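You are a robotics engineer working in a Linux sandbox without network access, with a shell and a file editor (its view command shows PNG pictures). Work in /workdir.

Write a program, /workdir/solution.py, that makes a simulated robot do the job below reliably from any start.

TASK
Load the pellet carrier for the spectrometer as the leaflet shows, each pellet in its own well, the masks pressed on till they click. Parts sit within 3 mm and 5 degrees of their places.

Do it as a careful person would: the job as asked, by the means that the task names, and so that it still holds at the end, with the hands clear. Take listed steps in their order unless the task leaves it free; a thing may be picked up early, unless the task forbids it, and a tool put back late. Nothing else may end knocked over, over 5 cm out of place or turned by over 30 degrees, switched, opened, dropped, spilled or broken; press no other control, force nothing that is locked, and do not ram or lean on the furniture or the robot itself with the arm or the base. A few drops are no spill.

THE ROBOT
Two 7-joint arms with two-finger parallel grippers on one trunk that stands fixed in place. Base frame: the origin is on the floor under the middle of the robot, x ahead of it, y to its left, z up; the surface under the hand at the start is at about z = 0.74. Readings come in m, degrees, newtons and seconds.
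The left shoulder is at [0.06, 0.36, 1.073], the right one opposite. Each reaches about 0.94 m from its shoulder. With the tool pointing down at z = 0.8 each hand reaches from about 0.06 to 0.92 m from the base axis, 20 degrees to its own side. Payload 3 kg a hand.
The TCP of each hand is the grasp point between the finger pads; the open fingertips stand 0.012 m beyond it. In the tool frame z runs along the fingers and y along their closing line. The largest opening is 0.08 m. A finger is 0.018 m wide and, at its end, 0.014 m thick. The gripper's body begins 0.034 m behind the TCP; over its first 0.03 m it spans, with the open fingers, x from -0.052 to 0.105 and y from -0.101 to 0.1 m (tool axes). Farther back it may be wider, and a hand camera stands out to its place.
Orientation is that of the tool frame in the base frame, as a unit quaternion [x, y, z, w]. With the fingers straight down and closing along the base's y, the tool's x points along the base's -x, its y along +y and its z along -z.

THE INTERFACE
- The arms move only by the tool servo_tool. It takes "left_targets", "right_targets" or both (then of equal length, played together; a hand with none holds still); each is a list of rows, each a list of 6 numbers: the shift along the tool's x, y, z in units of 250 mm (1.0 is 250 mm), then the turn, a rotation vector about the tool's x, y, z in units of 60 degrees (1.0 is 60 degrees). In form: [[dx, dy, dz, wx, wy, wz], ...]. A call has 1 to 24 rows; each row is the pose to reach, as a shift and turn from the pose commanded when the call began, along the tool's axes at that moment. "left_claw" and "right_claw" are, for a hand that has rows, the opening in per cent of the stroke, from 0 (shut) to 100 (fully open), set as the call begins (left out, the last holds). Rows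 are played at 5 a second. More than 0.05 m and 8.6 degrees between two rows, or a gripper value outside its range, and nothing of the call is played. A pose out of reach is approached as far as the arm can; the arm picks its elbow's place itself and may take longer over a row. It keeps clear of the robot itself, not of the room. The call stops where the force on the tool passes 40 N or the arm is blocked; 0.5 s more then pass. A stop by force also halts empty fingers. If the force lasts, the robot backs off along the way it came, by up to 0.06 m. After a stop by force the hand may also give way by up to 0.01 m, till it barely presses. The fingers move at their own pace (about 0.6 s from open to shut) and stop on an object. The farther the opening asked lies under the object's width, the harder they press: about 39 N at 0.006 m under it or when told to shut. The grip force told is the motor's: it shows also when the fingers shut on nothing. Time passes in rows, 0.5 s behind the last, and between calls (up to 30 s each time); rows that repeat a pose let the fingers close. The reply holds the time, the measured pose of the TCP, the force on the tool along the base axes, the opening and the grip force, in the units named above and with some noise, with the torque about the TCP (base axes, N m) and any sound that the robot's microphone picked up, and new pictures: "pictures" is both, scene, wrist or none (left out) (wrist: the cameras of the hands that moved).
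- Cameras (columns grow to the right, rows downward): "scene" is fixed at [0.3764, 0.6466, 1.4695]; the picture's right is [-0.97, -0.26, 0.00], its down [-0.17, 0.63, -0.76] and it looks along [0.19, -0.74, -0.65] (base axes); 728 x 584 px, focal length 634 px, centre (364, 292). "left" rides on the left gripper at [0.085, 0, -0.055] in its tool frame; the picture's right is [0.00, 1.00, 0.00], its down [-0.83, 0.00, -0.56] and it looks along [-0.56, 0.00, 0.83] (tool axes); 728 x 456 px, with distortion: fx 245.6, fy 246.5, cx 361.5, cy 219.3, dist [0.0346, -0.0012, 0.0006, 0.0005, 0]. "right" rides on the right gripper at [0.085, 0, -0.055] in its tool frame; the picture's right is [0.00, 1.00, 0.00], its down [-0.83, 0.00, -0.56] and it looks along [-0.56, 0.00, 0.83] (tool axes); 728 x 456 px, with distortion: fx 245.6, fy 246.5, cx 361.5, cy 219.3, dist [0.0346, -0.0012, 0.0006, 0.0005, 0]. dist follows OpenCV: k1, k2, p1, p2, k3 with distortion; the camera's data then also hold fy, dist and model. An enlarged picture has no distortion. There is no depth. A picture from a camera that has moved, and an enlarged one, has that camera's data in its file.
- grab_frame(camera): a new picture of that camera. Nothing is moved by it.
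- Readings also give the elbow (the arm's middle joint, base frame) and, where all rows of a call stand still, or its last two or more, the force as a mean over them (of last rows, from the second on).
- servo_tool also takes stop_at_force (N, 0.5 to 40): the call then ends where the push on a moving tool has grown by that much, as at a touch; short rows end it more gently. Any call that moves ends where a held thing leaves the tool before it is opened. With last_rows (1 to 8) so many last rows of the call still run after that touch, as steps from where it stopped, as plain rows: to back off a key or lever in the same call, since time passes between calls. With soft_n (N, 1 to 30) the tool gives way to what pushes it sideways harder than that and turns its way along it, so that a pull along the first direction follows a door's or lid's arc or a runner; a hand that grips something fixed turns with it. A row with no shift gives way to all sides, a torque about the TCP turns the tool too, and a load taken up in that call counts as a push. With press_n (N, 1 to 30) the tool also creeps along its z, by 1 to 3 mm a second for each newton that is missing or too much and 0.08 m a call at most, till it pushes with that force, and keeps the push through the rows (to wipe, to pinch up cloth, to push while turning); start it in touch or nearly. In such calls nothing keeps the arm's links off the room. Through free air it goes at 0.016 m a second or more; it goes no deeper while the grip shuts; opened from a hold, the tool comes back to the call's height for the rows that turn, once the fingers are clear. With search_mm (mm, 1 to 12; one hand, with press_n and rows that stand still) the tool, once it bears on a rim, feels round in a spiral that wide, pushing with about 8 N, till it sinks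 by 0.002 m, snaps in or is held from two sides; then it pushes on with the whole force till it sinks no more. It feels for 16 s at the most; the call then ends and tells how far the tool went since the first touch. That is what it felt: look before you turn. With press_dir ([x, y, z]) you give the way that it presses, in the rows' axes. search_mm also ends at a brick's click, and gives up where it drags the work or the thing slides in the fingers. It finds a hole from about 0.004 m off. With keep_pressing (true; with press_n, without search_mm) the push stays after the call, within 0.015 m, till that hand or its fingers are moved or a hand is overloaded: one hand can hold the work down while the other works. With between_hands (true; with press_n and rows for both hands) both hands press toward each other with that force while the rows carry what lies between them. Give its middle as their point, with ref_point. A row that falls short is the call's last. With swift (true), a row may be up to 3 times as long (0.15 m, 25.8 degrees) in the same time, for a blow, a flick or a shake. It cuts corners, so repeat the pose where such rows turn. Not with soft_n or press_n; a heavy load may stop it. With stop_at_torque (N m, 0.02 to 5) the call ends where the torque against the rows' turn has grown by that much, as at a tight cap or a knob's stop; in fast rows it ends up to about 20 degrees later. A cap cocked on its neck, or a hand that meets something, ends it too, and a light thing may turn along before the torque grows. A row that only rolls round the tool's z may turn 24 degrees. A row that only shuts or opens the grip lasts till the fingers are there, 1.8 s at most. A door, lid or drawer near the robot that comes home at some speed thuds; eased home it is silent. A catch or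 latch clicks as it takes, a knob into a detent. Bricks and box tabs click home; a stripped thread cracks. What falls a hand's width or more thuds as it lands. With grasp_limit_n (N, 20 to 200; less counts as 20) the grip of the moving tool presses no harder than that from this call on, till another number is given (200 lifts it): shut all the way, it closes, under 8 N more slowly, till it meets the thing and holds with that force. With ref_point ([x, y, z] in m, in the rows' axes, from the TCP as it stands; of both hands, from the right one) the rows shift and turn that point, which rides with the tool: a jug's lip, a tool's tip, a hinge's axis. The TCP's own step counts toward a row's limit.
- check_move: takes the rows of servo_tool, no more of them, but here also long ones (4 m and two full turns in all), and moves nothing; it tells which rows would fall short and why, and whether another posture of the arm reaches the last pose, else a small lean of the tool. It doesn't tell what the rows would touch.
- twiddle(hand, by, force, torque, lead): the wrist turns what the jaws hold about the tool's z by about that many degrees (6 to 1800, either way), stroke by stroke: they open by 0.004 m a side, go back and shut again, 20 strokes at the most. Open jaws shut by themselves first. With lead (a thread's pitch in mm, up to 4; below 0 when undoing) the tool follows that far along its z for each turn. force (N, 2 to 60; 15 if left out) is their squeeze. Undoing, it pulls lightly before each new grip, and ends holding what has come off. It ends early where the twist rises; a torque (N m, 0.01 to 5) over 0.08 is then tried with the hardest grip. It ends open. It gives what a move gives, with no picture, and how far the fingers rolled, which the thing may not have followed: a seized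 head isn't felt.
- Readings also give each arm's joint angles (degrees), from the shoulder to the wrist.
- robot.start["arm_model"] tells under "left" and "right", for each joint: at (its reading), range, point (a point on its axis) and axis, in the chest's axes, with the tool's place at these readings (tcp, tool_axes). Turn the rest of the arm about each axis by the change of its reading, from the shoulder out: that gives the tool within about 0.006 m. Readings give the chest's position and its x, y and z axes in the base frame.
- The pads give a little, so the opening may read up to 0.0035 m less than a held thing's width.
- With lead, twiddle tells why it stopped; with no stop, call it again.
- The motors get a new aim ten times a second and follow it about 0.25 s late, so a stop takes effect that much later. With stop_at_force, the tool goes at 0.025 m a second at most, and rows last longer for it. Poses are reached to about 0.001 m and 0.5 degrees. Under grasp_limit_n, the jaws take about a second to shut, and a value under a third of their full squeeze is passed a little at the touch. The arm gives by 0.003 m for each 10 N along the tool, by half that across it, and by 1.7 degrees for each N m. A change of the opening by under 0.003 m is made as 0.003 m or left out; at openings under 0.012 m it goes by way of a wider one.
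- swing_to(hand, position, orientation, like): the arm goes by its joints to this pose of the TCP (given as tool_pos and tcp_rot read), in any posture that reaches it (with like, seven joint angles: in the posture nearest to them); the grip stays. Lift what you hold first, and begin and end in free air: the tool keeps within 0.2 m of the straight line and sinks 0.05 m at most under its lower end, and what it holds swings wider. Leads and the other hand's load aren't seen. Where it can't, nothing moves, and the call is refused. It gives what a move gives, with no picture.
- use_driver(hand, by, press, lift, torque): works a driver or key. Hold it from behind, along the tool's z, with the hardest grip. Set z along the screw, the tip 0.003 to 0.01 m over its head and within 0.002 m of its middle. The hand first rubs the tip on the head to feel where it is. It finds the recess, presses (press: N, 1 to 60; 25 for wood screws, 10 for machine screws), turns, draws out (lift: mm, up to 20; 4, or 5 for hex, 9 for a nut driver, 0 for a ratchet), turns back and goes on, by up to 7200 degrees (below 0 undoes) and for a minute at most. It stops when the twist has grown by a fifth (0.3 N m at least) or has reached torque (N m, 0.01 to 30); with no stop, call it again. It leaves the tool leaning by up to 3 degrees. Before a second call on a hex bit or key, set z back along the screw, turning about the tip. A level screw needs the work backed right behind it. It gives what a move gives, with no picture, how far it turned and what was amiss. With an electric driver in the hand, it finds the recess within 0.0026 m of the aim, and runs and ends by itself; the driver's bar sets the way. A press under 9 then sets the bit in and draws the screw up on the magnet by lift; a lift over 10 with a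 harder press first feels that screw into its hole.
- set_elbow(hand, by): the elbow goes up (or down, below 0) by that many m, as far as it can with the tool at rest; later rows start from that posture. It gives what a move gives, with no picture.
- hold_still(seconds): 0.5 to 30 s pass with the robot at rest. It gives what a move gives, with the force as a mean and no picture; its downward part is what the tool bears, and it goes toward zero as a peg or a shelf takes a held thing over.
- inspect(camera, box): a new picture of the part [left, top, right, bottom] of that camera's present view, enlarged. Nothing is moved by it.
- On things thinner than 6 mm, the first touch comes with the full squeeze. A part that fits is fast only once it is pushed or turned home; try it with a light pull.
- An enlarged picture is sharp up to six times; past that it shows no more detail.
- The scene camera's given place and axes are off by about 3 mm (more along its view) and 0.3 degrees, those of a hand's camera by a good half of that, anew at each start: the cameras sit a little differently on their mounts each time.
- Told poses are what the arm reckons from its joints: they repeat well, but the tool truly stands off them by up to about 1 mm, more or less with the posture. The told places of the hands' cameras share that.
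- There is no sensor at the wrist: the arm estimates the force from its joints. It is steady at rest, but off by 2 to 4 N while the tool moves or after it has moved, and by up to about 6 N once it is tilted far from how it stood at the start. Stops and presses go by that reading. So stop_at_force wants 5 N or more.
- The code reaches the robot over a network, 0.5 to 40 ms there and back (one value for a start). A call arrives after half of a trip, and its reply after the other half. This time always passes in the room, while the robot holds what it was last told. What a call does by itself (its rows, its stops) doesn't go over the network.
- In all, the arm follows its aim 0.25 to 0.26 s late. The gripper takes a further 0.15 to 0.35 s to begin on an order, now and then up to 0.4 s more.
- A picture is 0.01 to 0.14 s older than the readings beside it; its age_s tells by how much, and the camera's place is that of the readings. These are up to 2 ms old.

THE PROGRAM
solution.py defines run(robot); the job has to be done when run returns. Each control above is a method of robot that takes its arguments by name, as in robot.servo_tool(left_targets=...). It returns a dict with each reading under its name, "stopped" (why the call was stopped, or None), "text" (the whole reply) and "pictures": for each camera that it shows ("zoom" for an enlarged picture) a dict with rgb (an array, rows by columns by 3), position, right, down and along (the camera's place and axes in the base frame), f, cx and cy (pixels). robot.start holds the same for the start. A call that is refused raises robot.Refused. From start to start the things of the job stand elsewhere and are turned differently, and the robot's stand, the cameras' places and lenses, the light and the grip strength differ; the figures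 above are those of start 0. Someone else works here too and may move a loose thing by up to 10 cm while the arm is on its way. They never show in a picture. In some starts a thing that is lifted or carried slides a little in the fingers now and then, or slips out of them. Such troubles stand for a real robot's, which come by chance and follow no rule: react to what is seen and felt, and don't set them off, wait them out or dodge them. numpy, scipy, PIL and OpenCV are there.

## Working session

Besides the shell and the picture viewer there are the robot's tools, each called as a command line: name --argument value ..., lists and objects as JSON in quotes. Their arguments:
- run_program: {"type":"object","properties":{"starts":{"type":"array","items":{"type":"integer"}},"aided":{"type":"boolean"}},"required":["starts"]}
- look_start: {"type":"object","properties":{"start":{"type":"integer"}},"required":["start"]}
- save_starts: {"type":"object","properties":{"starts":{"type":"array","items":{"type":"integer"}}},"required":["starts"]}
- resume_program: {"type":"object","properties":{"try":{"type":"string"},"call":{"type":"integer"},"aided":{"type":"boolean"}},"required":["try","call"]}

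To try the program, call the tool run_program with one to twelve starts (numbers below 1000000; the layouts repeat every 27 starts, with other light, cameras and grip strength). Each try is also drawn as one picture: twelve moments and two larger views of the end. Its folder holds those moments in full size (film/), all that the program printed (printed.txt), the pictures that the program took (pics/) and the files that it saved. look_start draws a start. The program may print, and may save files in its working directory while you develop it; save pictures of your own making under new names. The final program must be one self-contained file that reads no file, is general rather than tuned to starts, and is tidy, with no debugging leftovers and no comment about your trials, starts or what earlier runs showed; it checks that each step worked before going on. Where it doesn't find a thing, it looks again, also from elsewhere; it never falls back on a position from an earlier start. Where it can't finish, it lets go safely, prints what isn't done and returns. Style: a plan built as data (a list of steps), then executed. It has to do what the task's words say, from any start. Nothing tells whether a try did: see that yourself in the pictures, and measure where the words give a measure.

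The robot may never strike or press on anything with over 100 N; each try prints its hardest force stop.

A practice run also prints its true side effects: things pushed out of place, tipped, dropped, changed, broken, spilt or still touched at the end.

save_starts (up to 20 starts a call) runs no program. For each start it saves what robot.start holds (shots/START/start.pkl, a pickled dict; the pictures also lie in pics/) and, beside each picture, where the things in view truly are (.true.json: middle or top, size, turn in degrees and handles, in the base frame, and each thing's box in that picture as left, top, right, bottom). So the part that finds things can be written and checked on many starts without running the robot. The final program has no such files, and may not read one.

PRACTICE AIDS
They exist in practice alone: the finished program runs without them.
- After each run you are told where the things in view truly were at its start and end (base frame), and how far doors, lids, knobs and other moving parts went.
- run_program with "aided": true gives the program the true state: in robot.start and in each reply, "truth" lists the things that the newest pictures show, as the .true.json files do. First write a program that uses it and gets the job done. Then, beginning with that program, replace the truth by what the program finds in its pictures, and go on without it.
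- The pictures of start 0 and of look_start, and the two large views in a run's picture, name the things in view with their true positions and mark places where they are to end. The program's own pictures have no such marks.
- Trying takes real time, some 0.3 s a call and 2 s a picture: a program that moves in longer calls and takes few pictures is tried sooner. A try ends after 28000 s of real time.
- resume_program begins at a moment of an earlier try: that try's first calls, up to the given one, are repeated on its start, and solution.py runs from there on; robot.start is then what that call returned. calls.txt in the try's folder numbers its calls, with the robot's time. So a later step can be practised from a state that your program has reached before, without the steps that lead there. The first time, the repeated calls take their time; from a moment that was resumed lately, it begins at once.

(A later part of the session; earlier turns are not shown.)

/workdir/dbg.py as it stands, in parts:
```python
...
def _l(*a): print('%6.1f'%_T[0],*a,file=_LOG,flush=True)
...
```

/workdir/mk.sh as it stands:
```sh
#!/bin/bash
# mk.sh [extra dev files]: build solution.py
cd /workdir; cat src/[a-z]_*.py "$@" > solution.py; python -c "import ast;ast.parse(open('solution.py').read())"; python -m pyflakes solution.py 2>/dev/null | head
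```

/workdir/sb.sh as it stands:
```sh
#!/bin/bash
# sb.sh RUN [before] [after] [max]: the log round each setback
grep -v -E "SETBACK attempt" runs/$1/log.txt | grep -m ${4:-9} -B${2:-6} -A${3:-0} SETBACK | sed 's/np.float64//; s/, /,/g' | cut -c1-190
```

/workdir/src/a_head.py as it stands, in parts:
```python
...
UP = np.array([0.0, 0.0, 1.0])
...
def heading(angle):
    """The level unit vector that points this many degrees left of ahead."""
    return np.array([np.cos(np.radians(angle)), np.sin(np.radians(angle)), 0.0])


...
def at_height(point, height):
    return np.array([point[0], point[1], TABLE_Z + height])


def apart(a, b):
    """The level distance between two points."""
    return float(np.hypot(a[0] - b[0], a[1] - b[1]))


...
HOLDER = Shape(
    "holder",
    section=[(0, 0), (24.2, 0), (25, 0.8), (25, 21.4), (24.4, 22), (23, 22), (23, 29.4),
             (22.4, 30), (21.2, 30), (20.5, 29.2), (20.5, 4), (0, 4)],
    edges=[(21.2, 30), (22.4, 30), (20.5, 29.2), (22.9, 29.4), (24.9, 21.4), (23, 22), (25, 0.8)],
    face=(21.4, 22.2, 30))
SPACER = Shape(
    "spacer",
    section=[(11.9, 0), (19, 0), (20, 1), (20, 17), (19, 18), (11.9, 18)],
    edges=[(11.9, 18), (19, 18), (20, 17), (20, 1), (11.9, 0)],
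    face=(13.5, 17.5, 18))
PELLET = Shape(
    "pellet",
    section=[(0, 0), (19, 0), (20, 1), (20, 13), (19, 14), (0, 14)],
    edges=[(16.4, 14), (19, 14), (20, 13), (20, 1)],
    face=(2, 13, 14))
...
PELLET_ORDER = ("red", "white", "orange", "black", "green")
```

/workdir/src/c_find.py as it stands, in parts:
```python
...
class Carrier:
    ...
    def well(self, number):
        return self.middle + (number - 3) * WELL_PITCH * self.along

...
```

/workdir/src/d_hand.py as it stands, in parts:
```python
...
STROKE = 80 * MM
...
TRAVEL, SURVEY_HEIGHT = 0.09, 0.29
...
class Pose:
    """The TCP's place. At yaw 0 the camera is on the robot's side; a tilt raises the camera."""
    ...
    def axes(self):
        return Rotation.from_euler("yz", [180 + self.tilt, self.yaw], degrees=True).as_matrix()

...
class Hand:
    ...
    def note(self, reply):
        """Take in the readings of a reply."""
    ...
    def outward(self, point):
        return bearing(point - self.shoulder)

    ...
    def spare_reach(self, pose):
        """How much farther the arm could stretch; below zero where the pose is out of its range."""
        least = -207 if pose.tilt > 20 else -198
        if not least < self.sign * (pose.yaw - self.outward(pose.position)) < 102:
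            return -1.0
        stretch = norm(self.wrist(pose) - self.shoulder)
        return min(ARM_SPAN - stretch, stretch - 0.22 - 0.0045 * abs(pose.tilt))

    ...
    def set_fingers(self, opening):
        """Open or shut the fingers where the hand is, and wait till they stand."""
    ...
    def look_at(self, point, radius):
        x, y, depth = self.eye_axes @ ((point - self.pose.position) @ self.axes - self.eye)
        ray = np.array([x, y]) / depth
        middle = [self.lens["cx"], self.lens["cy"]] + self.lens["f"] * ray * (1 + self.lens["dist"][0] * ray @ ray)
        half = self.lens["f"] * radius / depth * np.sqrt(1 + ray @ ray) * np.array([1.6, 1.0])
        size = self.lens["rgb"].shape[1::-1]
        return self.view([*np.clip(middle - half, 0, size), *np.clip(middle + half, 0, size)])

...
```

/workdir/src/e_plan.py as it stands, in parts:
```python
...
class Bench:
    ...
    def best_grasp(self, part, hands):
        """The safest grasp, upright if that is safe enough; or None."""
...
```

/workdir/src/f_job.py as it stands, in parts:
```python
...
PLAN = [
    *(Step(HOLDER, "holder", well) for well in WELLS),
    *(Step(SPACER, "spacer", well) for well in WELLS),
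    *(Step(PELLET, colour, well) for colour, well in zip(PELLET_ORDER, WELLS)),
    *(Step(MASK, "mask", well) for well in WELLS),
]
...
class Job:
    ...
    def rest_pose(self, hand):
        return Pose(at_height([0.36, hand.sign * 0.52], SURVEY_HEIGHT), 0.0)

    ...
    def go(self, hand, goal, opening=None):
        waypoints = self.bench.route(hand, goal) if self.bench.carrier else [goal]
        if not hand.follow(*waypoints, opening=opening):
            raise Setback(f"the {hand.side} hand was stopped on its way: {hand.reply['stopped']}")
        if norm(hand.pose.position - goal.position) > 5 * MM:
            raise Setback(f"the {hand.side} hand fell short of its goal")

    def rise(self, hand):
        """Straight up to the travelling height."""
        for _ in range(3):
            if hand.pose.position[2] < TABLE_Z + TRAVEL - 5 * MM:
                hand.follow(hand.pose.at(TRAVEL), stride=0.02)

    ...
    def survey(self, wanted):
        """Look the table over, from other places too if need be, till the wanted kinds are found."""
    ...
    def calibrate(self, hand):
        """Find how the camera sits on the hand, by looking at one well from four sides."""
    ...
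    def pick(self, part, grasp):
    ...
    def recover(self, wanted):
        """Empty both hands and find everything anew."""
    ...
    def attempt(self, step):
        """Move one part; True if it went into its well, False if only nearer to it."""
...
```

```bash
cd /workdir; cat src/f_job.py
```

```text
# ------------------------------------------------------------------- the job

@dataclass
class Step:
    """Put a part of this kind into this well."""
    shape: Shape
    kind: str
    well: int

    def __str__(self):
        name = f"{self.kind} pellet" if self.shape is PELLET else self.kind
        return f"{name} in well {self.well}"


PLAN = [
    *(Step(HOLDER, "holder", well) for well in WELLS),
    *(Step(SPACER, "spacer", well) for well in WELLS),
    *(Step(PELLET, colour, well) for colour, well in zip(PELLET_ORDER, WELLS)),
    *(Step(MASK, "mask", well) for well in WELLS),
]

SURVEY_STOPS = {"left": [(0.42, 0.33), (0.42, 0.05), (0.68, 0.05), (0.68, 0.33)],
                "right": [(0.42, -0.45), (0.42, -0.2), (0.68, -0.2), (0.68, -0.45)]}
SURVEY_SHIFTS = [(0, 0), (-0.04, 0.06), (0.03, -0.06)]
LEAST_SUPPORT = 0.33
ATTEMPTS = 8
PRESS_N = (20, 25, 30)


class Job:
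    def __init__(self, robot):
        self.hands = [Hand(robot, "left"), Hand(robot, "right")]
        self.bench = Bench()
        self.surveys = 0

    # Moving about

    def rest_pose(self, hand):
        return Pose(at_height([0.36, hand.sign * 0.52], SURVEY_HEIGHT), 0.0)

    def travel(self, hand, goal, opening=None):
        """Bring a hand to a pose above the things, with the other hand out of its way."""
        for other in self.hands:
            rest = self.rest_pose(other)
            if other is not hand and apart(other.pose.position, rest.position) > 0.02:
                self.go(other, rest, STROKE)
        self.go(hand, goal, opening)

    def go(self, hand, goal, opening=None):
        waypoints = self.bench.route(hand, goal) if self.bench.carrier else [goal]
        if not hand.follow(*waypoints, opening=opening):
            raise Setback(f"the {hand.side} hand was stopped on its way: {hand.reply['stopped']}")
        if norm(hand.pose.position - goal.position) > 5 * MM:
            raise Setback(f"the {hand.side} hand fell short of its goal")

    def rise(self, hand):
        """Straight up to the travelling height."""
        for _ in range(3):
            if hand.pose.position[2] < TABLE_Z + TRAVEL - 5 * MM:
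                hand.follow(hand.pose.at(TRAVEL), stride=0.02)

    # Looking

    def survey(self, wanted):
        """Look the table over, from other places too if need be, till the wanted kinds are found."""
        bench, views = self.bench, []
        for shift in SURVEY_SHIFTS:
            for hand in self.hands:
                own = []
                for stop in SURVEY_STOPS[hand.side]:
                    self.travel(hand, Pose(at_height(np.add(stop, shift), SURVEY_HEIGHT), 0.0), STROKE)
                    own.append(hand.look_around())
                for view in own:
                    view.grey = table_grey(own)
                views += own
            carrier = find_carrier(views)
            if carrier is not None:
                bench.carrier = carrier
                bench.leaflets = find_leaflets(views, carrier) or bench.leaflets
                bench.loose = find_parts(views, carrier, bench.leaflets)
                if bench.leaflets and not Counter(wanted) - Counter(part.kind for part in bench.loose):
                    return
        if bench.carrier is None:
            raise Setback("the carrier is nowhere to be seen")

    def sight(self, hand, guess, shift, turn=(0, 0), others=(), view=None):
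        """Where a thing is that should be within `shift` mm and `turn` degrees of a guess; or None."""
        view = view or hand.look_at(guess.foot + guess.shape.height / 2 * UP, guess.shape.radius + 0.018)
        found = view.fit(guess, np.array(shift) * MM, turn, others)
        return found if found.support > LEAST_SUPPORT else None

    def calibrate(self, hand):
        """Find how the camera sits on the hand, by looking at one well from four sides."""
        foot = min((self.bench.carrier.well(well) for well in WELLS), key=lambda p: apart(p, hand.shoulder))
        well, views, sighted = Placed(WELL, foot), [], []
        for turn in (80, -10, -100, -190):
            self.travel(hand, viewpoint(well.foot, hand.outward(foot) + hand.sign * turn), STROKE)
            views.append(hand.look_at(well.top, 0.045))
            sighted.append(self.sight(hand, well, (10, 10, 4), view=views[-1]))
            if sighted[-1] is None:
                raise Setback("the well to calibrate on is not where it was")
        if hand.calibrate(views, sighted) > 5:
            raise Setback("the views of the well do not agree")
        hand.calibrated = True

    def sight_well(self, hand, well, yaw):
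        """Look at a well from close by; its foot, as measured on its holder if it has one."""
        bench = self.bench
        self.travel(hand, viewpoint(bench.carrier.well(well), yaw))
        stack = bench.stack(well)
        target = stack.pop(min(1, len(stack) - 1))
        found = self.sight(hand, target, (8, 8, 1.5), others=stack)
        if found is None:
            raise Setback(f"well {well} is not where it was")
        bench.carrier.middle = at_height(bench.carrier.middle + found.foot - target.foot, 0)
        return found.foot - SEAT[target.shape] * UP

    def sight_held(self, hand):
        """Measure anew how the held part sits in the fingers; it is returned in the base frame."""
        found = hand.grips(hand.held.shape) and self.sight(hand, hand.to_base(hand.held), (7, 1, 12), (2, 16))
        if not found:
            raise Setback(f"the {hand.held.shape.name} is not in the fingers as it was taken")
        hand.held = hand.to_tool(found)
        return found

    # Handling

    def choose(self, step, loaders):
        """The part for a step and the grasp for it; parts that a loader can take upright come first."""
        bench, options = self.bench, []
        for part in bench.loose:
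            for hands in (loaders, self.hands) if part.kind == step.kind else ():
                grasp = bench.best_grasp(part, hands)
                if grasp:
                    direct = grasp.hand in loaders and grasp.tilt == 0
                    ahead = (part.foot - bench.carrier.middle) @ bench.carrier.along
                    switch = apart(grasp.hand.pose.position, self.rest_pose(grasp.hand).position) < 0.02
                    options.append((grasp.risk + 12 * (not direct) + 10 * ahead + switch, part, grasp))
        if not options:
            raise Setback(f"no {step.kind} is in sight and in reach")
        return min(options, key=lambda option: option[0])[1:]

    def pick(self, part, grasp):
        hand, name = grasp.hand, part.shape.name
        self.bench.failed.append((hand, grasp.pose(part)))
        self.travel(hand, grasp.pose(part).at(TRAVEL), grasp.opening(part))
        found = self.sight(hand, part, (9, 9, 1))
        if found is None:
            raise Setback(f"the {name} is not where it was")
        part.foot = found.foot
        pose = grasp.pose(part)
        if not hand.feel(pose.at(TRAVEL - 0.01), pose) or norm(hand.pose.position - pose.position) > 2.5 * MM:
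            raise Setback(f"the fingers did not get down round the {name}")
        found = self.sight(hand, part, (5, 5, 1))
        if found is None or apart(found.foot, part.foot) > 3 * MM:
            raise Setback(f"the {name} is no longer between the fingers")
        hand.set_fingers(0.0)
        if not hand.grips(part.shape):
            hand.set_fingers(grasp.opening(part))
            raise Setback(f"the fingers did not shut on the {name}'s width")
        self.bench.failed.pop()
        self.bench.loose.remove(part)
        side = pose.camera_side
        hand.held = hand.to_tool(replace(part, axes=np.array([side, np.cross(UP, side), UP]).T))
        hand.held.foot[1] = 0.0
        self.rise(hand)

    def holding_pose(self, hand, foot, yaw):
        """The pose at which the held part stands upright with its foot at this point."""
        up = hand.held.axes[:, 2]
        pose = Pose(foot, yaw, np.degrees(np.arctan2(up[0], -up[2])))
        return pose.moved(-pose.axes @ hand.held.foot)

    def release(self, hand):
        hand.set_fingers(2 * (hand.held.shape.radius + 5 * MM))
        hand.held = None
        self.rise(hand)

    def set_down(self, hand, loaders):
        """Put the held part on a free spot of the table, within easy reach of a loader."""
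        part = hand.to_base(hand.held)
        tilt = min(TILTS, key=lambda tilt: abs(tilt - hand.pose.tilt))
        for there, grasp in self.bench.free_spots(part, Grasp(hand, hand.pose.yaw, tilt), loaders):
            pose = self.holding_pose(hand, there.foot, grasp.yaw)
            self.travel(hand, pose.at(TRAVEL))
            if not hand.grips(part.shape):
                raise Setback(f"the {part.shape.name} has left the fingers")
            hand.feel(pose.moved(12 * MM * UP)) and hand.feel(pose, stride=2.5 * MM)
            if hand.pose.position[2] < pose.position[2] + 10 * MM:
                self.bench.loose.append(there)
                return self.release(hand)
            self.bench.loose.append(replace(there, kind="obstacle"))
            self.rise(hand)
        raise Setback("there is no free spot on the table")

    def load(self, hand, step, yaw):
        """Put the held part into its well, and see that it has seated."""
        shape, bench = step.shape, self.bench
        foot = self.sight_well(hand, step.well, yaw)
        stack = bench.stack(step.well, foot)
        seat = foot + SEAT[shape] * UP
        mouth = max(part.top[2] for part in stack)
        above = self.holding_pose(hand, np.r_[seat[:2], mouth + 15 * MM], yaw)
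        if not hand.feel(above.at(TRAVEL - 0.005), above):
            raise Setback(f"the {shape.name} met something over the well")
        self.sight_held(hand)
        pose = self.holding_pose(hand, seat, yaw)
        rim = stack[0].top[2] if shape in (HOLDER, MASK) else stack[1].top[2]
        pose = pose.moved(max(0, rim + MM + pose.tip_drop - pose.position[2]) * UP)
        if abs(pose.tilt) > 8 or pose.position[2] - hand.held.foot[2] > mouth - 4 * MM:
            raise Setback(f"the {shape.name} has slid too far in the fingers")
        hand.feel(pose.at(hand.pose.position[2] - TABLE_Z - 3 * MM), pose, stride=2 * MM)
        found = self.sight_held(hand)
        if found.foot[2] > mouth - 3 * MM or found.lean > 5 or apart(found.foot, seat) > 2.5 * MM:
            raise Setback(f"the {shape.name} did not go into its place")
        if shape is MASK:
            self.press(hand)
        self.release(hand)
        self.travel(hand, viewpoint(foot, yaw))
        found = self.sight(hand, Placed(shape, seat), (3, 3, 8), (10, 10), stack)
        if found is None or abs(found.foot[2] - seat[2]) > 2 * MM or found.lean > 4:
            raise Setback(f"the {shape.name} has not seated")
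        bench.loaded[step.well].append(shape)

    def press(self, hand):
        """Press down, harder each time, till the mask is heard to snap on."""
        for force in PRESS_N:
            hand.play([hand.pose] * 8, press_n=force)
            if hand.reply.get("heard"):
                return
        raise Setback("the mask did not click")

    def recover(self, wanted):
        """Empty both hands and find everything anew."""
        for hand in self.hands:
            self.rise(hand)
            if hand.held and hand.grips(hand.held.shape):
                self.set_down(hand, [hand])
            hand.held = None
        self.survey(wanted)

    def attempt(self, step):
        """Move one part; True if it went into its well, False if only nearer to it."""
        for hand in self.hands:
            if not hand.calibrated:
                self.calibrate(hand)
        yaws = {hand: self.bench.loading_yaw(hand, step.well) for hand in self.hands}
        loaders = [hand for hand in self.hands if yaws[hand] is not None]
        part, grasp = self.choose(step, loaders)
        self.pick(part, grasp)
        if grasp.tilt or grasp.hand not in loaders:
            self.set_down(grasp.hand, loaders)
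            return False
        self.load(grasp.hand, step, yaws[grasp.hand])
        return True

    def carry_out(self, plan):
        """Do the steps in their order; those that could not be done are returned."""
        shaken = True
        for index, step in enumerate(plan):
            for _ in range(ATTEMPTS):
                try:
                    if shaken:
                        self.recover([later.kind for later in plan[index:]])
                    shaken = False
                    if self.attempt(step):
                        break
                except Setback as setback:
                    print(f"{step}: {setback}")
                    shaken = True
            else:
                return plan[index:]
        return []

    def clear_hands(self):
        for hand in self.hands:
            self.rise(hand)
            self.go(hand, self.rest_pose(hand), STROKE)


def run(robot):
    job = Job(robot)
    undone = job.carry_out(PLAN)
    job.clear_hands()
    print("Not done: " + ", ".join(map(str, undone)) if undone else "The carrier is loaded.")
```

```bash
cd /workdir; ls runs; ls runs/011_start0; ls runs/011_start0/pics | wc -l; ./sb.sh 011_start0 7 0 7
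```

```text
001_start0
003_start0
004_start0
005_start0
006_start0
007_start0
007_start1
007_start10
007_start11
007_start2
007_start3
007_start4
007_start5
007_start6
007_start7
007_start8
007_start9
008_start0
009_start0
010_start1
011_start0
011_start10
011_start5
011_start6
calls.txt
film
film.png
log.txt
pics
printed.txt
solution.py
706
 109.6    fit p61 holder sup 0.50 d [-0.1,-0.4,-0.1] lean 0.0 at [493.4,192.2,-0.4]
 113.4 c64 load ('holder in well 2','left',-90)
 116.1    go l [0.62,-0.13,0.83] -90 0 q [-106,-64,131,74,49,63,-70]
 116.1    fit p66 well sup 0.53 d [-0.2,0.1,-0.3] lean 0.0 at [615.2,-98.6,-0.3]
 119.5    fit p68 holder sup 0.55 d [-0.7,-0.7,-0.0] lean 0.5 at [614.9,-99.4,36.5]
 123.0    c69 l 16 err [0.1,-0.1,9.5] z 43.8 F [-0.6,0.8,-2.7] gap 49.4 {'stopped': 'stopped in row 12 (left hand): the force on the tool changed by as much as was asked; the ','stopped in r
 123.0    fit p70 holder sup 0.58 d [0.5,-0.2,-0.5] lean 0.4 at [615.8,-98.9,17.8]
 123.0 SETBACK load the holder did not go into its place
--
 209.8    c113 r 18 err [1.2,-2.1,-2.4] z 87.6 F [0.0,-0.9,0.8] gap 66.0 
 209.8    go r [0.73,0.02,0.83] 124 0 q [-130,-67,142,59,38,66,-109]
 209.8    fit p114 holder sup 0.61 d [0.0,1.1,0.0] lean 0.0 at [734.9,20.6,0.0]
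 213.3    fit p116 holder sup 0.57 d [-0.0,-0.4,-0.3] lean 0.0 at [734.9,20.2,-0.2]
 217.1 c119 load ('holder in well 2','right',89)
 219.8    go r [0.61,-0.06,0.83] 89 0 q [-106,-49,129,106,50,50,-92]
 219.8    fit p121 well sup 0.58 d [1.3,0.3,-0.4] lean 0.0 at [615.6,-98.8,-0.4]
 223.0 SETBACK load the holder is not in the fingers as it was taken
--
 355.8    go r [0.56,0.11,0.83] 138 0 q [-93,-59,125,92,55,59,-124]
 355.8    fit p179 holder sup 0.60 d [0.6,-0.7,0.1] lean 0.0 at [557.4,105.5,0.1]
 359.5    fit p181 holder sup 0.59 d [0.2,0.1,-0.4] lean 0.0 at [557.5,105.6,-0.4]
 363.5 c184 load ('holder in well 2','right',89)
 365.6    go r [0.62,-0.06,0.83] 89 0 q [-98,-59,118,105,63,59,-96]
 365.6    fit p186 well sup 0.38 d [0.6,0.2,-0.4] lean 0.0 at [615.5,-98.9,-0.4]
 368.5    c187 r 13 err [0.2,0.4,14.4] z 75.4 F [0.1,0.7,-2.2] gap 49.4 {'stopped': 'stopped in row 11 (right hand): the force on the tool changed by as much as was asked; the','stopped in r
 368.5 SETBACK load the holder met something over the well
--
 507.5    go l [0.71,-0.03,0.83] -116 0 q [-116,-74,120,64,62,72,-108]
 507.5    fit p251 holder sup 0.64 d [-0.3,1.1,0.1] lean 0.0 at [714.0,-25.6,0.1]
 510.9    fit p253 holder sup 0.54 d [-0.1,-0.1,-0.3] lean 0.0 at [714.0,-25.7,-0.1]
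 514.9 c256 load ('holder in well 2','left',-91)
 516.4    go l [0.61,-0.13,0.83] -91 0 q [-101,-73,118,72,64,71,-75]
 516.4    fit p258 well sup 0.42 d [0.2,0.5,-0.5] lean 0.0 at [615.3,-98.7,-0.5]
 519.8    c259 l 14 err [-0.3,1.3,7.5] z 69.0 F [-0.7,0.6,-2.8] gap 48.9 {'stopped': 'stopped in row 14 (left hand): the force on the tool changed by as much as was asked; the ','stopped in 
 519.8 SETBACK load the holder met something over the well
--
 649.7    go r [0.71,-0.01,0.83] 123 0 q [-121,-63,133,74,47,62,-117]
 649.7    fit p321 holder sup 0.60 d [0.5,0.6,-0.3] lean 0.0 at [713.7,-11.2,-0.3]
 653.2    fit p323 holder sup 0.58 d [0.0,-0.3,-0.2] lean 0.0 at [713.7,-11.5,-0.6]
 657.4 c326 load ('holder in well 2','right',89)
 659.1    go r [0.62,-0.06,0.83] 89 0 q [-103,-52,125,106,54,52,-92]
 659.1    fit p328 well sup 0.44 d [1.0,0.4,-0.6] lean 0.0 at [615.7,-98.8,-0.6]
 662.3    fit p330 holder sup 0.50 d [-0.3,-3.7,0.3] lean 12.0 at [615.7,-101.7,35.6]
 662.3 SETBACK load the holder has slid too far in the fingers
--
 820.7    fit p411 holder sup 0.60 d [-0.5,0.1,0.1] lean 0.0 at [516.1,-187.0,0.1]
 824.2    fit p413 holder sup 0.59 d [0.2,-0.2,-0.1] lean 0.0 at [516.3,-187.2,0.0]
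 827.7    c416 r 5 err [-0.1,-0.1,0.2] z 90.2 F [0.9,-0.2,-1.8] gap 38.7 {'stopped': 'stopped in row 5 (right hand): the held thing left the tool; the commanded pose is now the','stopped in 
 827.7 c416 load ('holder in well 3','right',89)
 829.8    go r [0.61,-0.13,0.83] 89 0 q [-93,-73,104,110,78,71,-108]
 829.8    fit p418 well sup 0.33 d [0.6,0.1,-0.4] lean 0.0 at [614.8,-166.9,-0.4]
 833.3    c419 r 14 err [1.1,-1.5,2.2] z 63.1 F [1.1,0.3,1.1] gap 0.0 {'stopped': 'stopped in row 14 (right hand): the force on the tool changed by as much as was asked; the','stopped in row
 833.3 SETBACK load the holder met something over the well
--
 962.9    go r [0.36,-0.52,1.03] 0 0 q [-101,-78,60,153,59,92,-77]
 968.1    go l [0.51,-0.2,0.83] -146 0 q [26,53,33,84,-32,53,-78]
 968.1    fit p478 holder sup 0.54 d [-0.1,0.6,0.1] lean 0.0 at [510.8,-195.7,0.1]
 971.6    fit p480 holder sup 0.45 d [0.1,-0.1,-0.3] lean 0.0 at [510.9,-195.8,-0.2]
 975.9 c483 load ('holder in well 3','left',-91)
 978.2    go l [0.61,-0.2,0.83] -91 0 q [34,67,23,52,-23,65,-38]
 978.2    fit p485 well sup 0.27 d [0.5,0.6,-0.4] lean 0.0 at [614.5,-166.6,-0.4]
 978.2 SETBACK load well 3 is not where it was
```

```bash
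cd /workdir; ./sb.sh 011_start10 7 0 9; head -60 runs/011_start6/log.txt | cut -c1-170
```

```text
 302.5    go r [0.7,-0.16,0.83] 112 0 q [-20,51,44,96,-43,52,-71]
 302.5    fit p189 spacer sup 0.77 d [0.1,-2.6,0.2] lean 0.0 at [703.2,-164.7,0.2]
 306.4    fit p191 spacer sup 0.72 d [0.3,0.1,-0.1] lean 0.0 at [703.6,-164.6,0.2]
 310.5    c194 r 5 err [0.1,0.1,0.0] z 90.0 F [0.9,0.2,0.3] gap 14.0 {'stopped': 'stopped in row 5 (right hand): the held thing left the tool; the commanded pose is now the','stopped in row 
 310.5 c194 load ('spacer in well 4','right',90)
 312.3    go r [0.6,-0.04,0.83] 90 0 q [-8,43,42,108,-40,45,-34]
 312.3    fit p196 holder sup 0.63 d [0.3,-1.8,0.3] lean 0.0 at [598.0,-73.9,9.3]
 315.2 SETBACK load the spacer is not in the fingers as it was taken
--
 428.9 c267 pick ('red',[0.425,-0.023],'left',-141,0,0,0.1)
 431.8    go l [0.43,-0.02,0.83] -141 0 q [-15,42,60,127,-56,44,-58]
 431.8    fit p269 pellet sup 0.61 d [0.3,-0.3,-1.0] lean 0.0 at [425.4,-23.1,-1.0]
 435.9    fit p271 pellet sup 0.60 d [-0.1,-0.1,0.3] lean 0.0 at [425.3,-23.2,-0.7]
 439.8 c274 load ('red pellet in well 1','left',-89)
 441.1    c275 l 8 err [-76.7,-54.1,-0.1] z 89.9 F [-0.5,-1.5,0.5] gap 0.0 {'stopped': 'stopped in row 4 (left hand): the held thing left the tool; the commanded pose is now the ','stopped i
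 441.1    go l [0.59,0.1,0.83] -89 0 q [-20,41,54,122,-50,43,-45]
 441.1 SETBACK load the left hand was stopped on its way: stopped in row 4 (left hand): the held thing left the tool; the commanded pose is now the measured one
--
 562.0    go l [0.45,-0.17,0.83] -149 0 q [0,69,69,97,-70,68,-59]
 562.0    fit p351 pellet sup 0.58 d [0.5,-0.4,-0.8] lean 0.0 at [446.4,-172.0,-0.8]
 565.9    fit p353 pellet sup 0.55 d [-0.1,0.1,0.2] lean 0.0 at [446.3,-171.9,-0.7]
 569.8    c356 l 5 err [0.2,0.1,0.3] z 90.3 F [-0.1,-1.1,0.0] gap 28.9 {'stopped': 'stopped in row 5 (left hand): the held thing left the tool; the commanded pose is now the ','stopped in ro
 569.8 c356 load ('black pellet in well 4','left',-89)
 572.1    go l [0.6,-0.11,0.83] -89 0 q [-2,69,62,82,-63,68,-20]
 572.1    fit p358 holder sup 0.55 d [-0.8,-1.1,-0.3] lean 0.0 at [597.2,-72.9,8.7]
 575.1 SETBACK load the pellet is not in the fingers as it was taken
--
 666.4    go r [0.59,-0.26,0.83] 105 0 q [-113,-40,124,125,51,42,-129]
 666.4    fit p418 mask sup 0.69 d [0.8,-0.8,-0.9] lean 0.0 at [593.3,-265.5,-0.9]
 670.5    fit p420 mask sup 0.61 d [0.1,-0.3,0.4] lean 0.0 at [593.3,-265.9,-0.4]
 674.8 c423 load ('mask in well 1','right',87)
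 677.9    c424 r 12 err [1.3,0.1,-2.7] z 87.3 F [1.5,0.5,-0.9] gap 51.1 
 677.9    go r [0.61,0.17,0.83] 87 0 q [-109,-69,132,64,49,67,-63]
 677.9    fit p425 holder sup 0.23 d [-8.0,1.2,1.5] lean 0.0 at [602.7,131.5,10.5]
 677.9 SETBACK load well 1 is not where it was
   0.0 c0 survey 
   2.6    go r [0.36, -0.52, 1.03] 0 0 q [-10, -37, -19, 158, -13, 58, -18]
   4.7    go l [0.42, 0.33, 1.03] 0 0 q [5, -30, -1, 155, 0, 55, 5]
   7.1    go l [0.42, 0.05, 1.03] 0 0 q [18, -10, 23, 136, 5, 54, 37]
   9.4    go l [0.68, 0.05, 1.03] 0 0 q [14, 29, 16, 86, -8, 67, 31]
  11.7    go l [0.68, 0.33, 1.03] 0 0 q [-5, 15, 8, 105, -2, 60, 4]
  14.5    go l [0.36, 0.52, 1.03] 0 0 q [-20, -35, -8, 158, -6, 57, -23]
  15.8    go r [0.42, -0.45, 1.03] 0 0 q [-2, -29, -12, 153, -7, 55, -8]
  18.0    go r [0.42, -0.2, 1.03] 0 0 q [13, -25, 11, 150, 6, 54, 20]
  20.2    go r [0.68, -0.2, 1.03] 0 0 q [8, 18, 7, 101, -3, 62, 16]
  22.4    go r [0.68, -0.45, 1.03] 0 0 q [-7, 15, -1, 104, 0, 61, -8]
  22.4 found {'mask': 5, 'spacer': 5, 'orange': 1, 'red': 1, 'white': 1, 'green': 1, 'black': 1, 'holder': 5}
  22.4 c18 attempt holder in well 1
  35.1    go r [0.36, -0.52, 1.03] 0 0 q [-18, -36, -10, 158, -7, 57, -22]
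  38.8    go l [0.67, 0.11, 0.83] 54 0 q [10, 38, 14, 102, -13, 41, 85]
  38.8    fit p21 well sup 0.70 d [1.0, 0.7, 0.3] lean 0.0 at [646.0, 80.7, 0.3]
  42.2    go l [0.67, 0.06, 0.83] -36 0 q [1, 46, 30, 94, -29, 48, 7]
  42.2    fit p23 well sup 0.64 d [1.9, 0.8, 0.5] lean 0.0 at [646.9, 80.8, 0.5]
  45.7    go l [0.62, 0.05, 0.83] -126 0 q [-12, 47, 45, 104, -44, 48, -71]
  45.7    fit p25 well sup 0.63 d [2.4, -0.1, 0.7] lean 0.0 at [647.4, 79.9, 0.7]
  49.1    go l [0.62, 0.1, 0.83] -216 0 q [-27, 52, 58, 109, -56, 54, -157]
  49.1    fit p27 well sup 0.58 d [1.3, -0.8, 0.6] lean 0.0 at [646.4, 79.2, 0.6]
  49.1 calib left [-0.8, -0.1, 0.5] [0.0, 0.02, 0.0] misfit 0.8
  56.4    go l [0.36, 0.52, 1.03] 0 0 q [-149, 59, 126, 155, -46, 76, 10]
  59.5    go r [0.66, -0.22, 0.83] -64 0 q [6, 32, 7, 112, -7, 36, 82]
  59.5    fit p31 well sup 0.67 d [0.6, -1.4, -1.3] lean 0.0 at [647.5, -193.4, -1.3]
  63.1    go r [0.68, -0.18, 0.83] 26 0 q [-5, 38, 23, 105, -22, 41, 4]
  63.1    fit p33 well sup 0.65 d [2.3, 0.1, -0.9] lean 0.0 at [649.2, -191.9, -0.9]
  66.7    go r [0.63, -0.16, 0.83] 116 0 q [-20, 39, 41, 113, -38, 42, -73]
  66.7    fit p35 well sup 0.66 d [0.4, 2.0, -1.0] lean 0.0 at [647.3, -190.0, -1.0]
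  70.0    go r [0.62, -0.21, 0.83] 206 0 q [-38, 44, 55, 118, -52, 46, -157]
  70.0    fit p37 well sup 0.59 d [-1.1, 0.2, -1.0] lean 0.0 at [645.8, -191.9, -1.0]
  70.0 calib right [0.7, -0.7, -1.5] [-0.03, -0.02, -0.0] misfit 0.8
  70.0 c37 pick ('holder', [0.52, 0.298], 'left', -93, 0, 0, np.float64(0.1))
  77.7    go r [0.36, -0.52, 1.03] 0 0 q [-149, 59, 126, 155, -46, 76, 10]
  81.0    go l [0.52, 0.3, 0.83] -93 0 q [-71, 51, 73, 138, -71, 52, -39]
  81.0    fit p41 holder sup 0.67 d [0.4, 0.2, 0.6] lean 0.0 at [520.2, 297.8, 0.6]
  84.6    fit p43 holder sup 0.54 d [-0.2, -0.2, -0.2] lean 0.0 at [520.1, 297.6, 0.4]
  88.4 c46 load ('holder in well 1', 'left', -90)
  91.5    go l [0.65, 0.04, 0.83] -90 0 q [-22, 65, 64, 96, -65, 64, -28]
  91.5    fit p48 well sup 0.59 d [1.7, 0.4, -0.1] lean 0.0 at [646.7, 80.3, -0.1]
  95.8    fit p50 holder sup 0.58 d [-0.3, -0.0, -0.1] lean 0.2 at [646.4, 81.3, 36.1]
  99.9    fit p52 holder sup 0.55 d [-0.1, 0.0, 0.4] lean 0.2 at [647.1, 79.8, 9.6]
 104.7    go l [0.65, 0.05, 0.83] -90 0 q [-22, 65, 64, 95, -64, 64, -28]
 104.7    fit p57 holder sup 0.65 d [0.4, -0.4, 0.8] lean 0.3 at [647.1, 79.9, 9.7]
 104.7 c57 attempt holder in well 2
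 104.7 c57 pick ('holder', [0.604, 0.29], 'left', -102, 0, 0, np.float64(0.1))
 107.8    go l [0.6, 0.29, 0.83] -102 0 q [-60, 56, 69, 122, -69, 56, -53]
 107.8    fit p59 holder sup 0.68 d [-1.0, -0.2, 0.4] lean 0.0 at [602.8, 289.5, 0.4]
 111.5    fit p61 holder sup 0.56 d [0.1, -0.0, 0.0] lean 0.0 at [602.9, 289.5, 0.4]
 115.3 c64 load ('holder in well 2', 'left', -90)
 117.8    go l [0.65, -0.02, 0.83] -90 0 q [-11, 68, 62, 86, -64, 66, -26]
 117.8    fit p66 well sup 0.60 d [-0.6, -0.1, 0.1] lean 0.0 at [646.6, 12.3, 0.1]
 121.3    fit p68 holder sup 0.58 d [-0.6, -0.3, -0.0] lean 0.5 at [645.9, 11.6, 35.8]
 125.4    fit p70 holder sup 0.52 d [0.2, -0.2, -0.3] lean 0.5 at [646.7, 12.7, 9.3]
 130.1    go l [0.65, -0.02, 0.83] -90 0 q [-12, 68, 63, 86, -64, 67, -26]
 130.1    fit p75 holder sup 0.64 d [0.4, 1.2, 0.5] lean 0.1 at [647.0, 13.5, 9.6]
 130.1 c75 attempt holder in well 3
 130.1 c75 pick ('holder', [0.618, 0.197], 'left', -101, 0, 0, 0.1)
 133.0    go l [0.62, 0.2, 0.83] -101 0 q [-46, 59, 68, 115, -68, 59, -45]
```

```bash
cd /workdir; for s in 0 10; do grep " go " runs/011_start$s/log.txt | awk '{ $2=""; print }' | sed 's/, /,/g' | python -c "
import sys,re
L=[l.strip() for l in sys.stdin]
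last={}
n=0
for l in L:
    side=l.split()[1]; q=eval(l.split('q ')[1])
    bad=abs(q[2])>100 or abs(q[0])>100
    if side in last and bad!=last[side][0] and n<8:
        print(last[side][1],' => ',l); n+=1
    last[side]=(bad,l)
"; echo; done; sed -n 120,125p runs/011_start0/calls.txt | cut -c1-200; ls runs/011_start0/pics | sed -n 100,130p | grep png | tr '\n' ' '
```

```text
68.8  r [0.58,-0.31,0.83] 196 0 q [-57,41,60,128,-56,44,-154]  =>  76.5  r [0.36,-0.52,1.03] 0 0 q [-149,59,126,154,-46,76,10]
55.8  l [0.36,0.52,1.03] 0 0 q [-73,-47,43,156,33,66,-56]  =>  80.5  l [0.78,0.2,0.83] -108 0 q [-138,-62,136,74,44,62,-115]

49.0  l [0.57,0.15,0.83] -213 0 q [-38,46,60,123,-57,47,-154]  =>  56.3  l [0.36,0.52,1.03] 0 0 q [-149,60,126,154,-46,76,10]
69.8  r [0.57,-0.16,0.83] 212 0 q [-39,46,60,123,-58,47,-153]  =>  77.7  r [0.36,-0.52,1.03] 0 0 q [-149,60,126,155,-46,76,10]
56.3  l [0.36,0.52,1.03] 0 0 q [-149,60,126,154,-46,76,10]  =>  81.2  l [0.52,0.37,0.83] -94 0 q [-81,54,75,138,-74,55,-47]
154.4  l [0.6,-0.04,0.83] -90 0 q [-14,68,67,94,-68,66,-19]  =>  159.0  l [0.36,0.52,1.03] 0 0 q [-142,69,122,154,-52,84,16]
77.7  r [0.36,-0.52,1.03] 0 0 q [-149,60,126,155,-46,76,10]  =>  164.9  r [0.39,0.2,0.83] 155 0 q [12,55,56,101,-55,56,-64]
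159.0  l [0.36,0.52,1.03] 0 0 q [-142,69,122,154,-52,84,16]  =>  197.3  l [0.39,0.06,0.83] -137 0 q [-43,61,78,141,-79,60,-45]
293.6  l [0.6,-0.04,0.83] -90 0 q [-14,68,66,94,-68,67,-20]  =>  298.5  l [0.36,0.52,1.03] 0 0 q [-142,69,122,154,-53,84,16]
328.9  l [0.68,0.33,1.03] 0 0 q [-122,-28,117,104,28,65,-15]  =>  332.0  l [0.36,0.52,1.03] 0 0 q [-64,-42,35,157,26,62,-49]

120 219.8 s servo_tool
121 219.8 s inspect
122 223.0 s servo_tool
123 224.3 s servo_tool
124 227.8 s servo_tool
125 229.5 s servo_tool
151_zoom.png 153_zoom.png 155_zoom.png 158_zoom.png 161_zoom.png 163_zoom.png 165_zoom.png 167_zoom.png 171_zoom.png 173_zoom.png 175_zoom.png 177_zoom.png 180_zoom.png 183_zoom.png 185_zoom.png 187_zoom.png Traceback (most recent call last):
  File "<string>", line 7, in <module>
    side=l.split()[1]; q=eval(l.split('q ')[1])
                              ~~~~~~~~~~~~~^^^
IndexError: list index out of range
```

View /workdir/runs/011_start6/film.png

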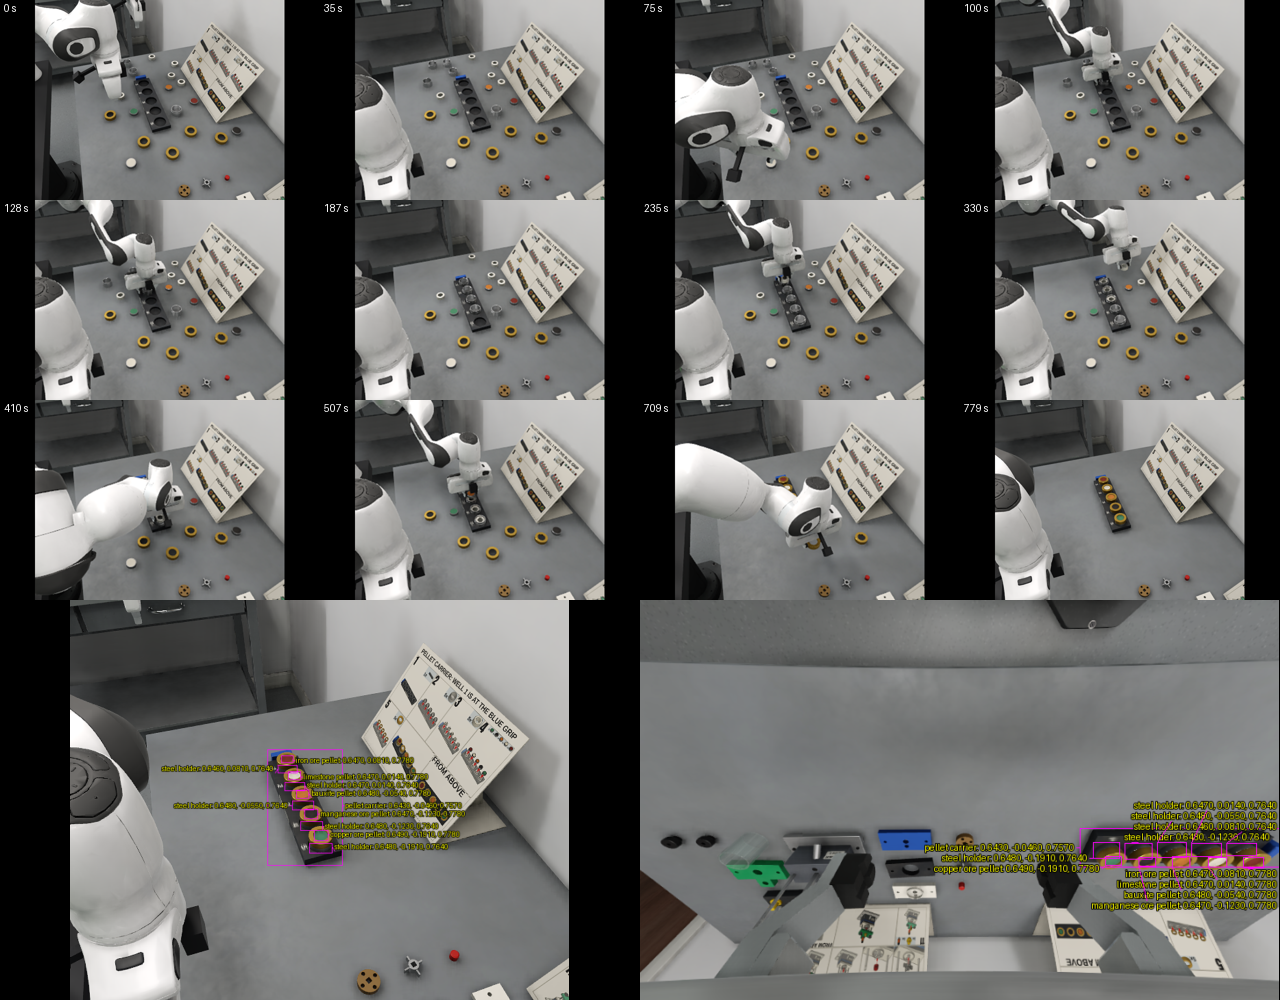

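```bash
cd /workdir; cat > x2.py <<'EOF'

import pickle, time
def _q(h): return [round(x) for x in h.reply[h.side+'_joint angles']]
def _tidy(job,h):
    job.go(h,Pose(at_height([0.52,h.sign*0.45],0.22),0.0))
    q=_q(h); t=h.reply['time_s']
    r=h.robot.set_elbow(hand=h.side,by=0.3); h.note(r)
    _l('set_elbow',q,'->',_q(h),'dt %.1f'%(r['time_s']-t),{k:str(v)[:100] for k,v in r.items() if not k.startswith(('left_','right_','chest','time_s','text','pictures','truth','left joints','right joints')) and v})
_trav=Job.travel
def travel(self,hand,goal,opening=None):
    for other in self.hands:
        rest=self.rest_pose(other)
        if other is not hand and apart(other.pose.position,rest.position)>0.02:
            _tidy(self,other); self.go(other,rest,STROKE)
    self.go(hand,goal,opening)
Job.travel=travel
def run(robot):
    job=Job(robot); b=job.bench
    job.survey([s.kind for s in PLAN])
    rng=np.random.default_rng(int(abs(b.carrier.middle[0])*1e6))
    for h in job.hands: job.calibrate(h)
    L=job.hands[0]
    for s in PLAN:
        if s.well in (1,2) and s.shape in (HOLDER,SPACER):
            for _ in range(3):
                try:
                    if job.attempt(s): break
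                except Setback as e: job.recover([])
    data=[]
    across=np.cross(UP,b.carrier.along)
    spots=[('holder',b.carrier.well(5)),('spacer',b.carrier.well(1)),('mask',b.carrier.well(3)),(rng.choice(PELLET_ORDER),b.carrier.well(2)),('mask',None),('pellet',None),('holder',None)]
    for kind,spot in spots:
        try:
            opts=[(p,b.best_grasp(p,job.hands)) for p in b.loose if p.kind==kind or kind=='pellet' and p.shape is PELLET]
            opts=[(p,g) for p,g in opts if g and g.tilt==0]
            if not opts: continue
            p,g=min(opts,key=lambda o:o[1].risk); h=g.hand
            if spot is None:
                o=min((o for o in b.loose if o is not p),key=lambda o:apart(o.foot,h.shoulder)+0.1*rng.random()); spot=o.foot; b.loose.remove(o)
            else: o=None
            spot=spot+rng.uniform(0.008,0.045)*heading(rng.uniform(0,360))
            job.pick(p,g)
            yaw=h.outward(spot)-h.sign*90
            job.travel(h,Pose(at_height(spot,TRAVEL),yaw))
            h.set_fingers(STROKE); h.held=None
            views=[]
            for turn in (-190,-100,-10,80):
                pose=Pose(at_height(spot,0.15),h.outward(spot)+h.sign*turn)
                if h.spare_reach(pose)<0.005: continue
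                job.travel(h,pose,STROKE)
                v=h.look_at(at_height(spot,0.025),0.085)
                views.append(dict(rgb=v.rgb,f=v.focal,cx=v.centre[0]+.5,cy=v.centre[1]+.5,position=v.origin,right=v.axes[0],down=v.axes[1],along=v.axes[2],tcp=h.pose.position,axes=h.axes,gap=h.gap))
            data.append(dict(kind=p.kind,shape=p.shape.name,spot=spot,views=views,carrier=(b.carrier.middle,b.carrier.along),
                 loaded={w:[s.name for s in v] for w,v in b.loaded.items()},loose=[(q.shape.name,q.kind,q.foot) for q in b.loose+([o] if o else [])]))
            pickle.dump(data,open('drops.pkl','wb'))
            b.loose=[q for q in b.loose if apart(q.foot,spot)>0.07]
        except Setback as e:
            _l('skip',e)
            for h in job.hands: job.rise(h); h.held=None
    h=job.hands[0]
    job.travel(h,Pose(at_height([0.55,0.1],0.25),-200),STROKE)
    t=h.reply['time_s']; q=_q(h)
    r=robot.swing_to(hand='left',position=at_height([0.36,0.52],0.29).tolist(),orientation=[0,1,0,0],like=[-20,-35,-8,158,-6,57,-23]); h.note(r)
    _l('swing',q,_q(h),r['time_s']-t,h.pose)
    _l(robot.start['arm_model']['left'])
EOF
./mk.sh dbg.py x2.py
```

```text
(no output)
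```

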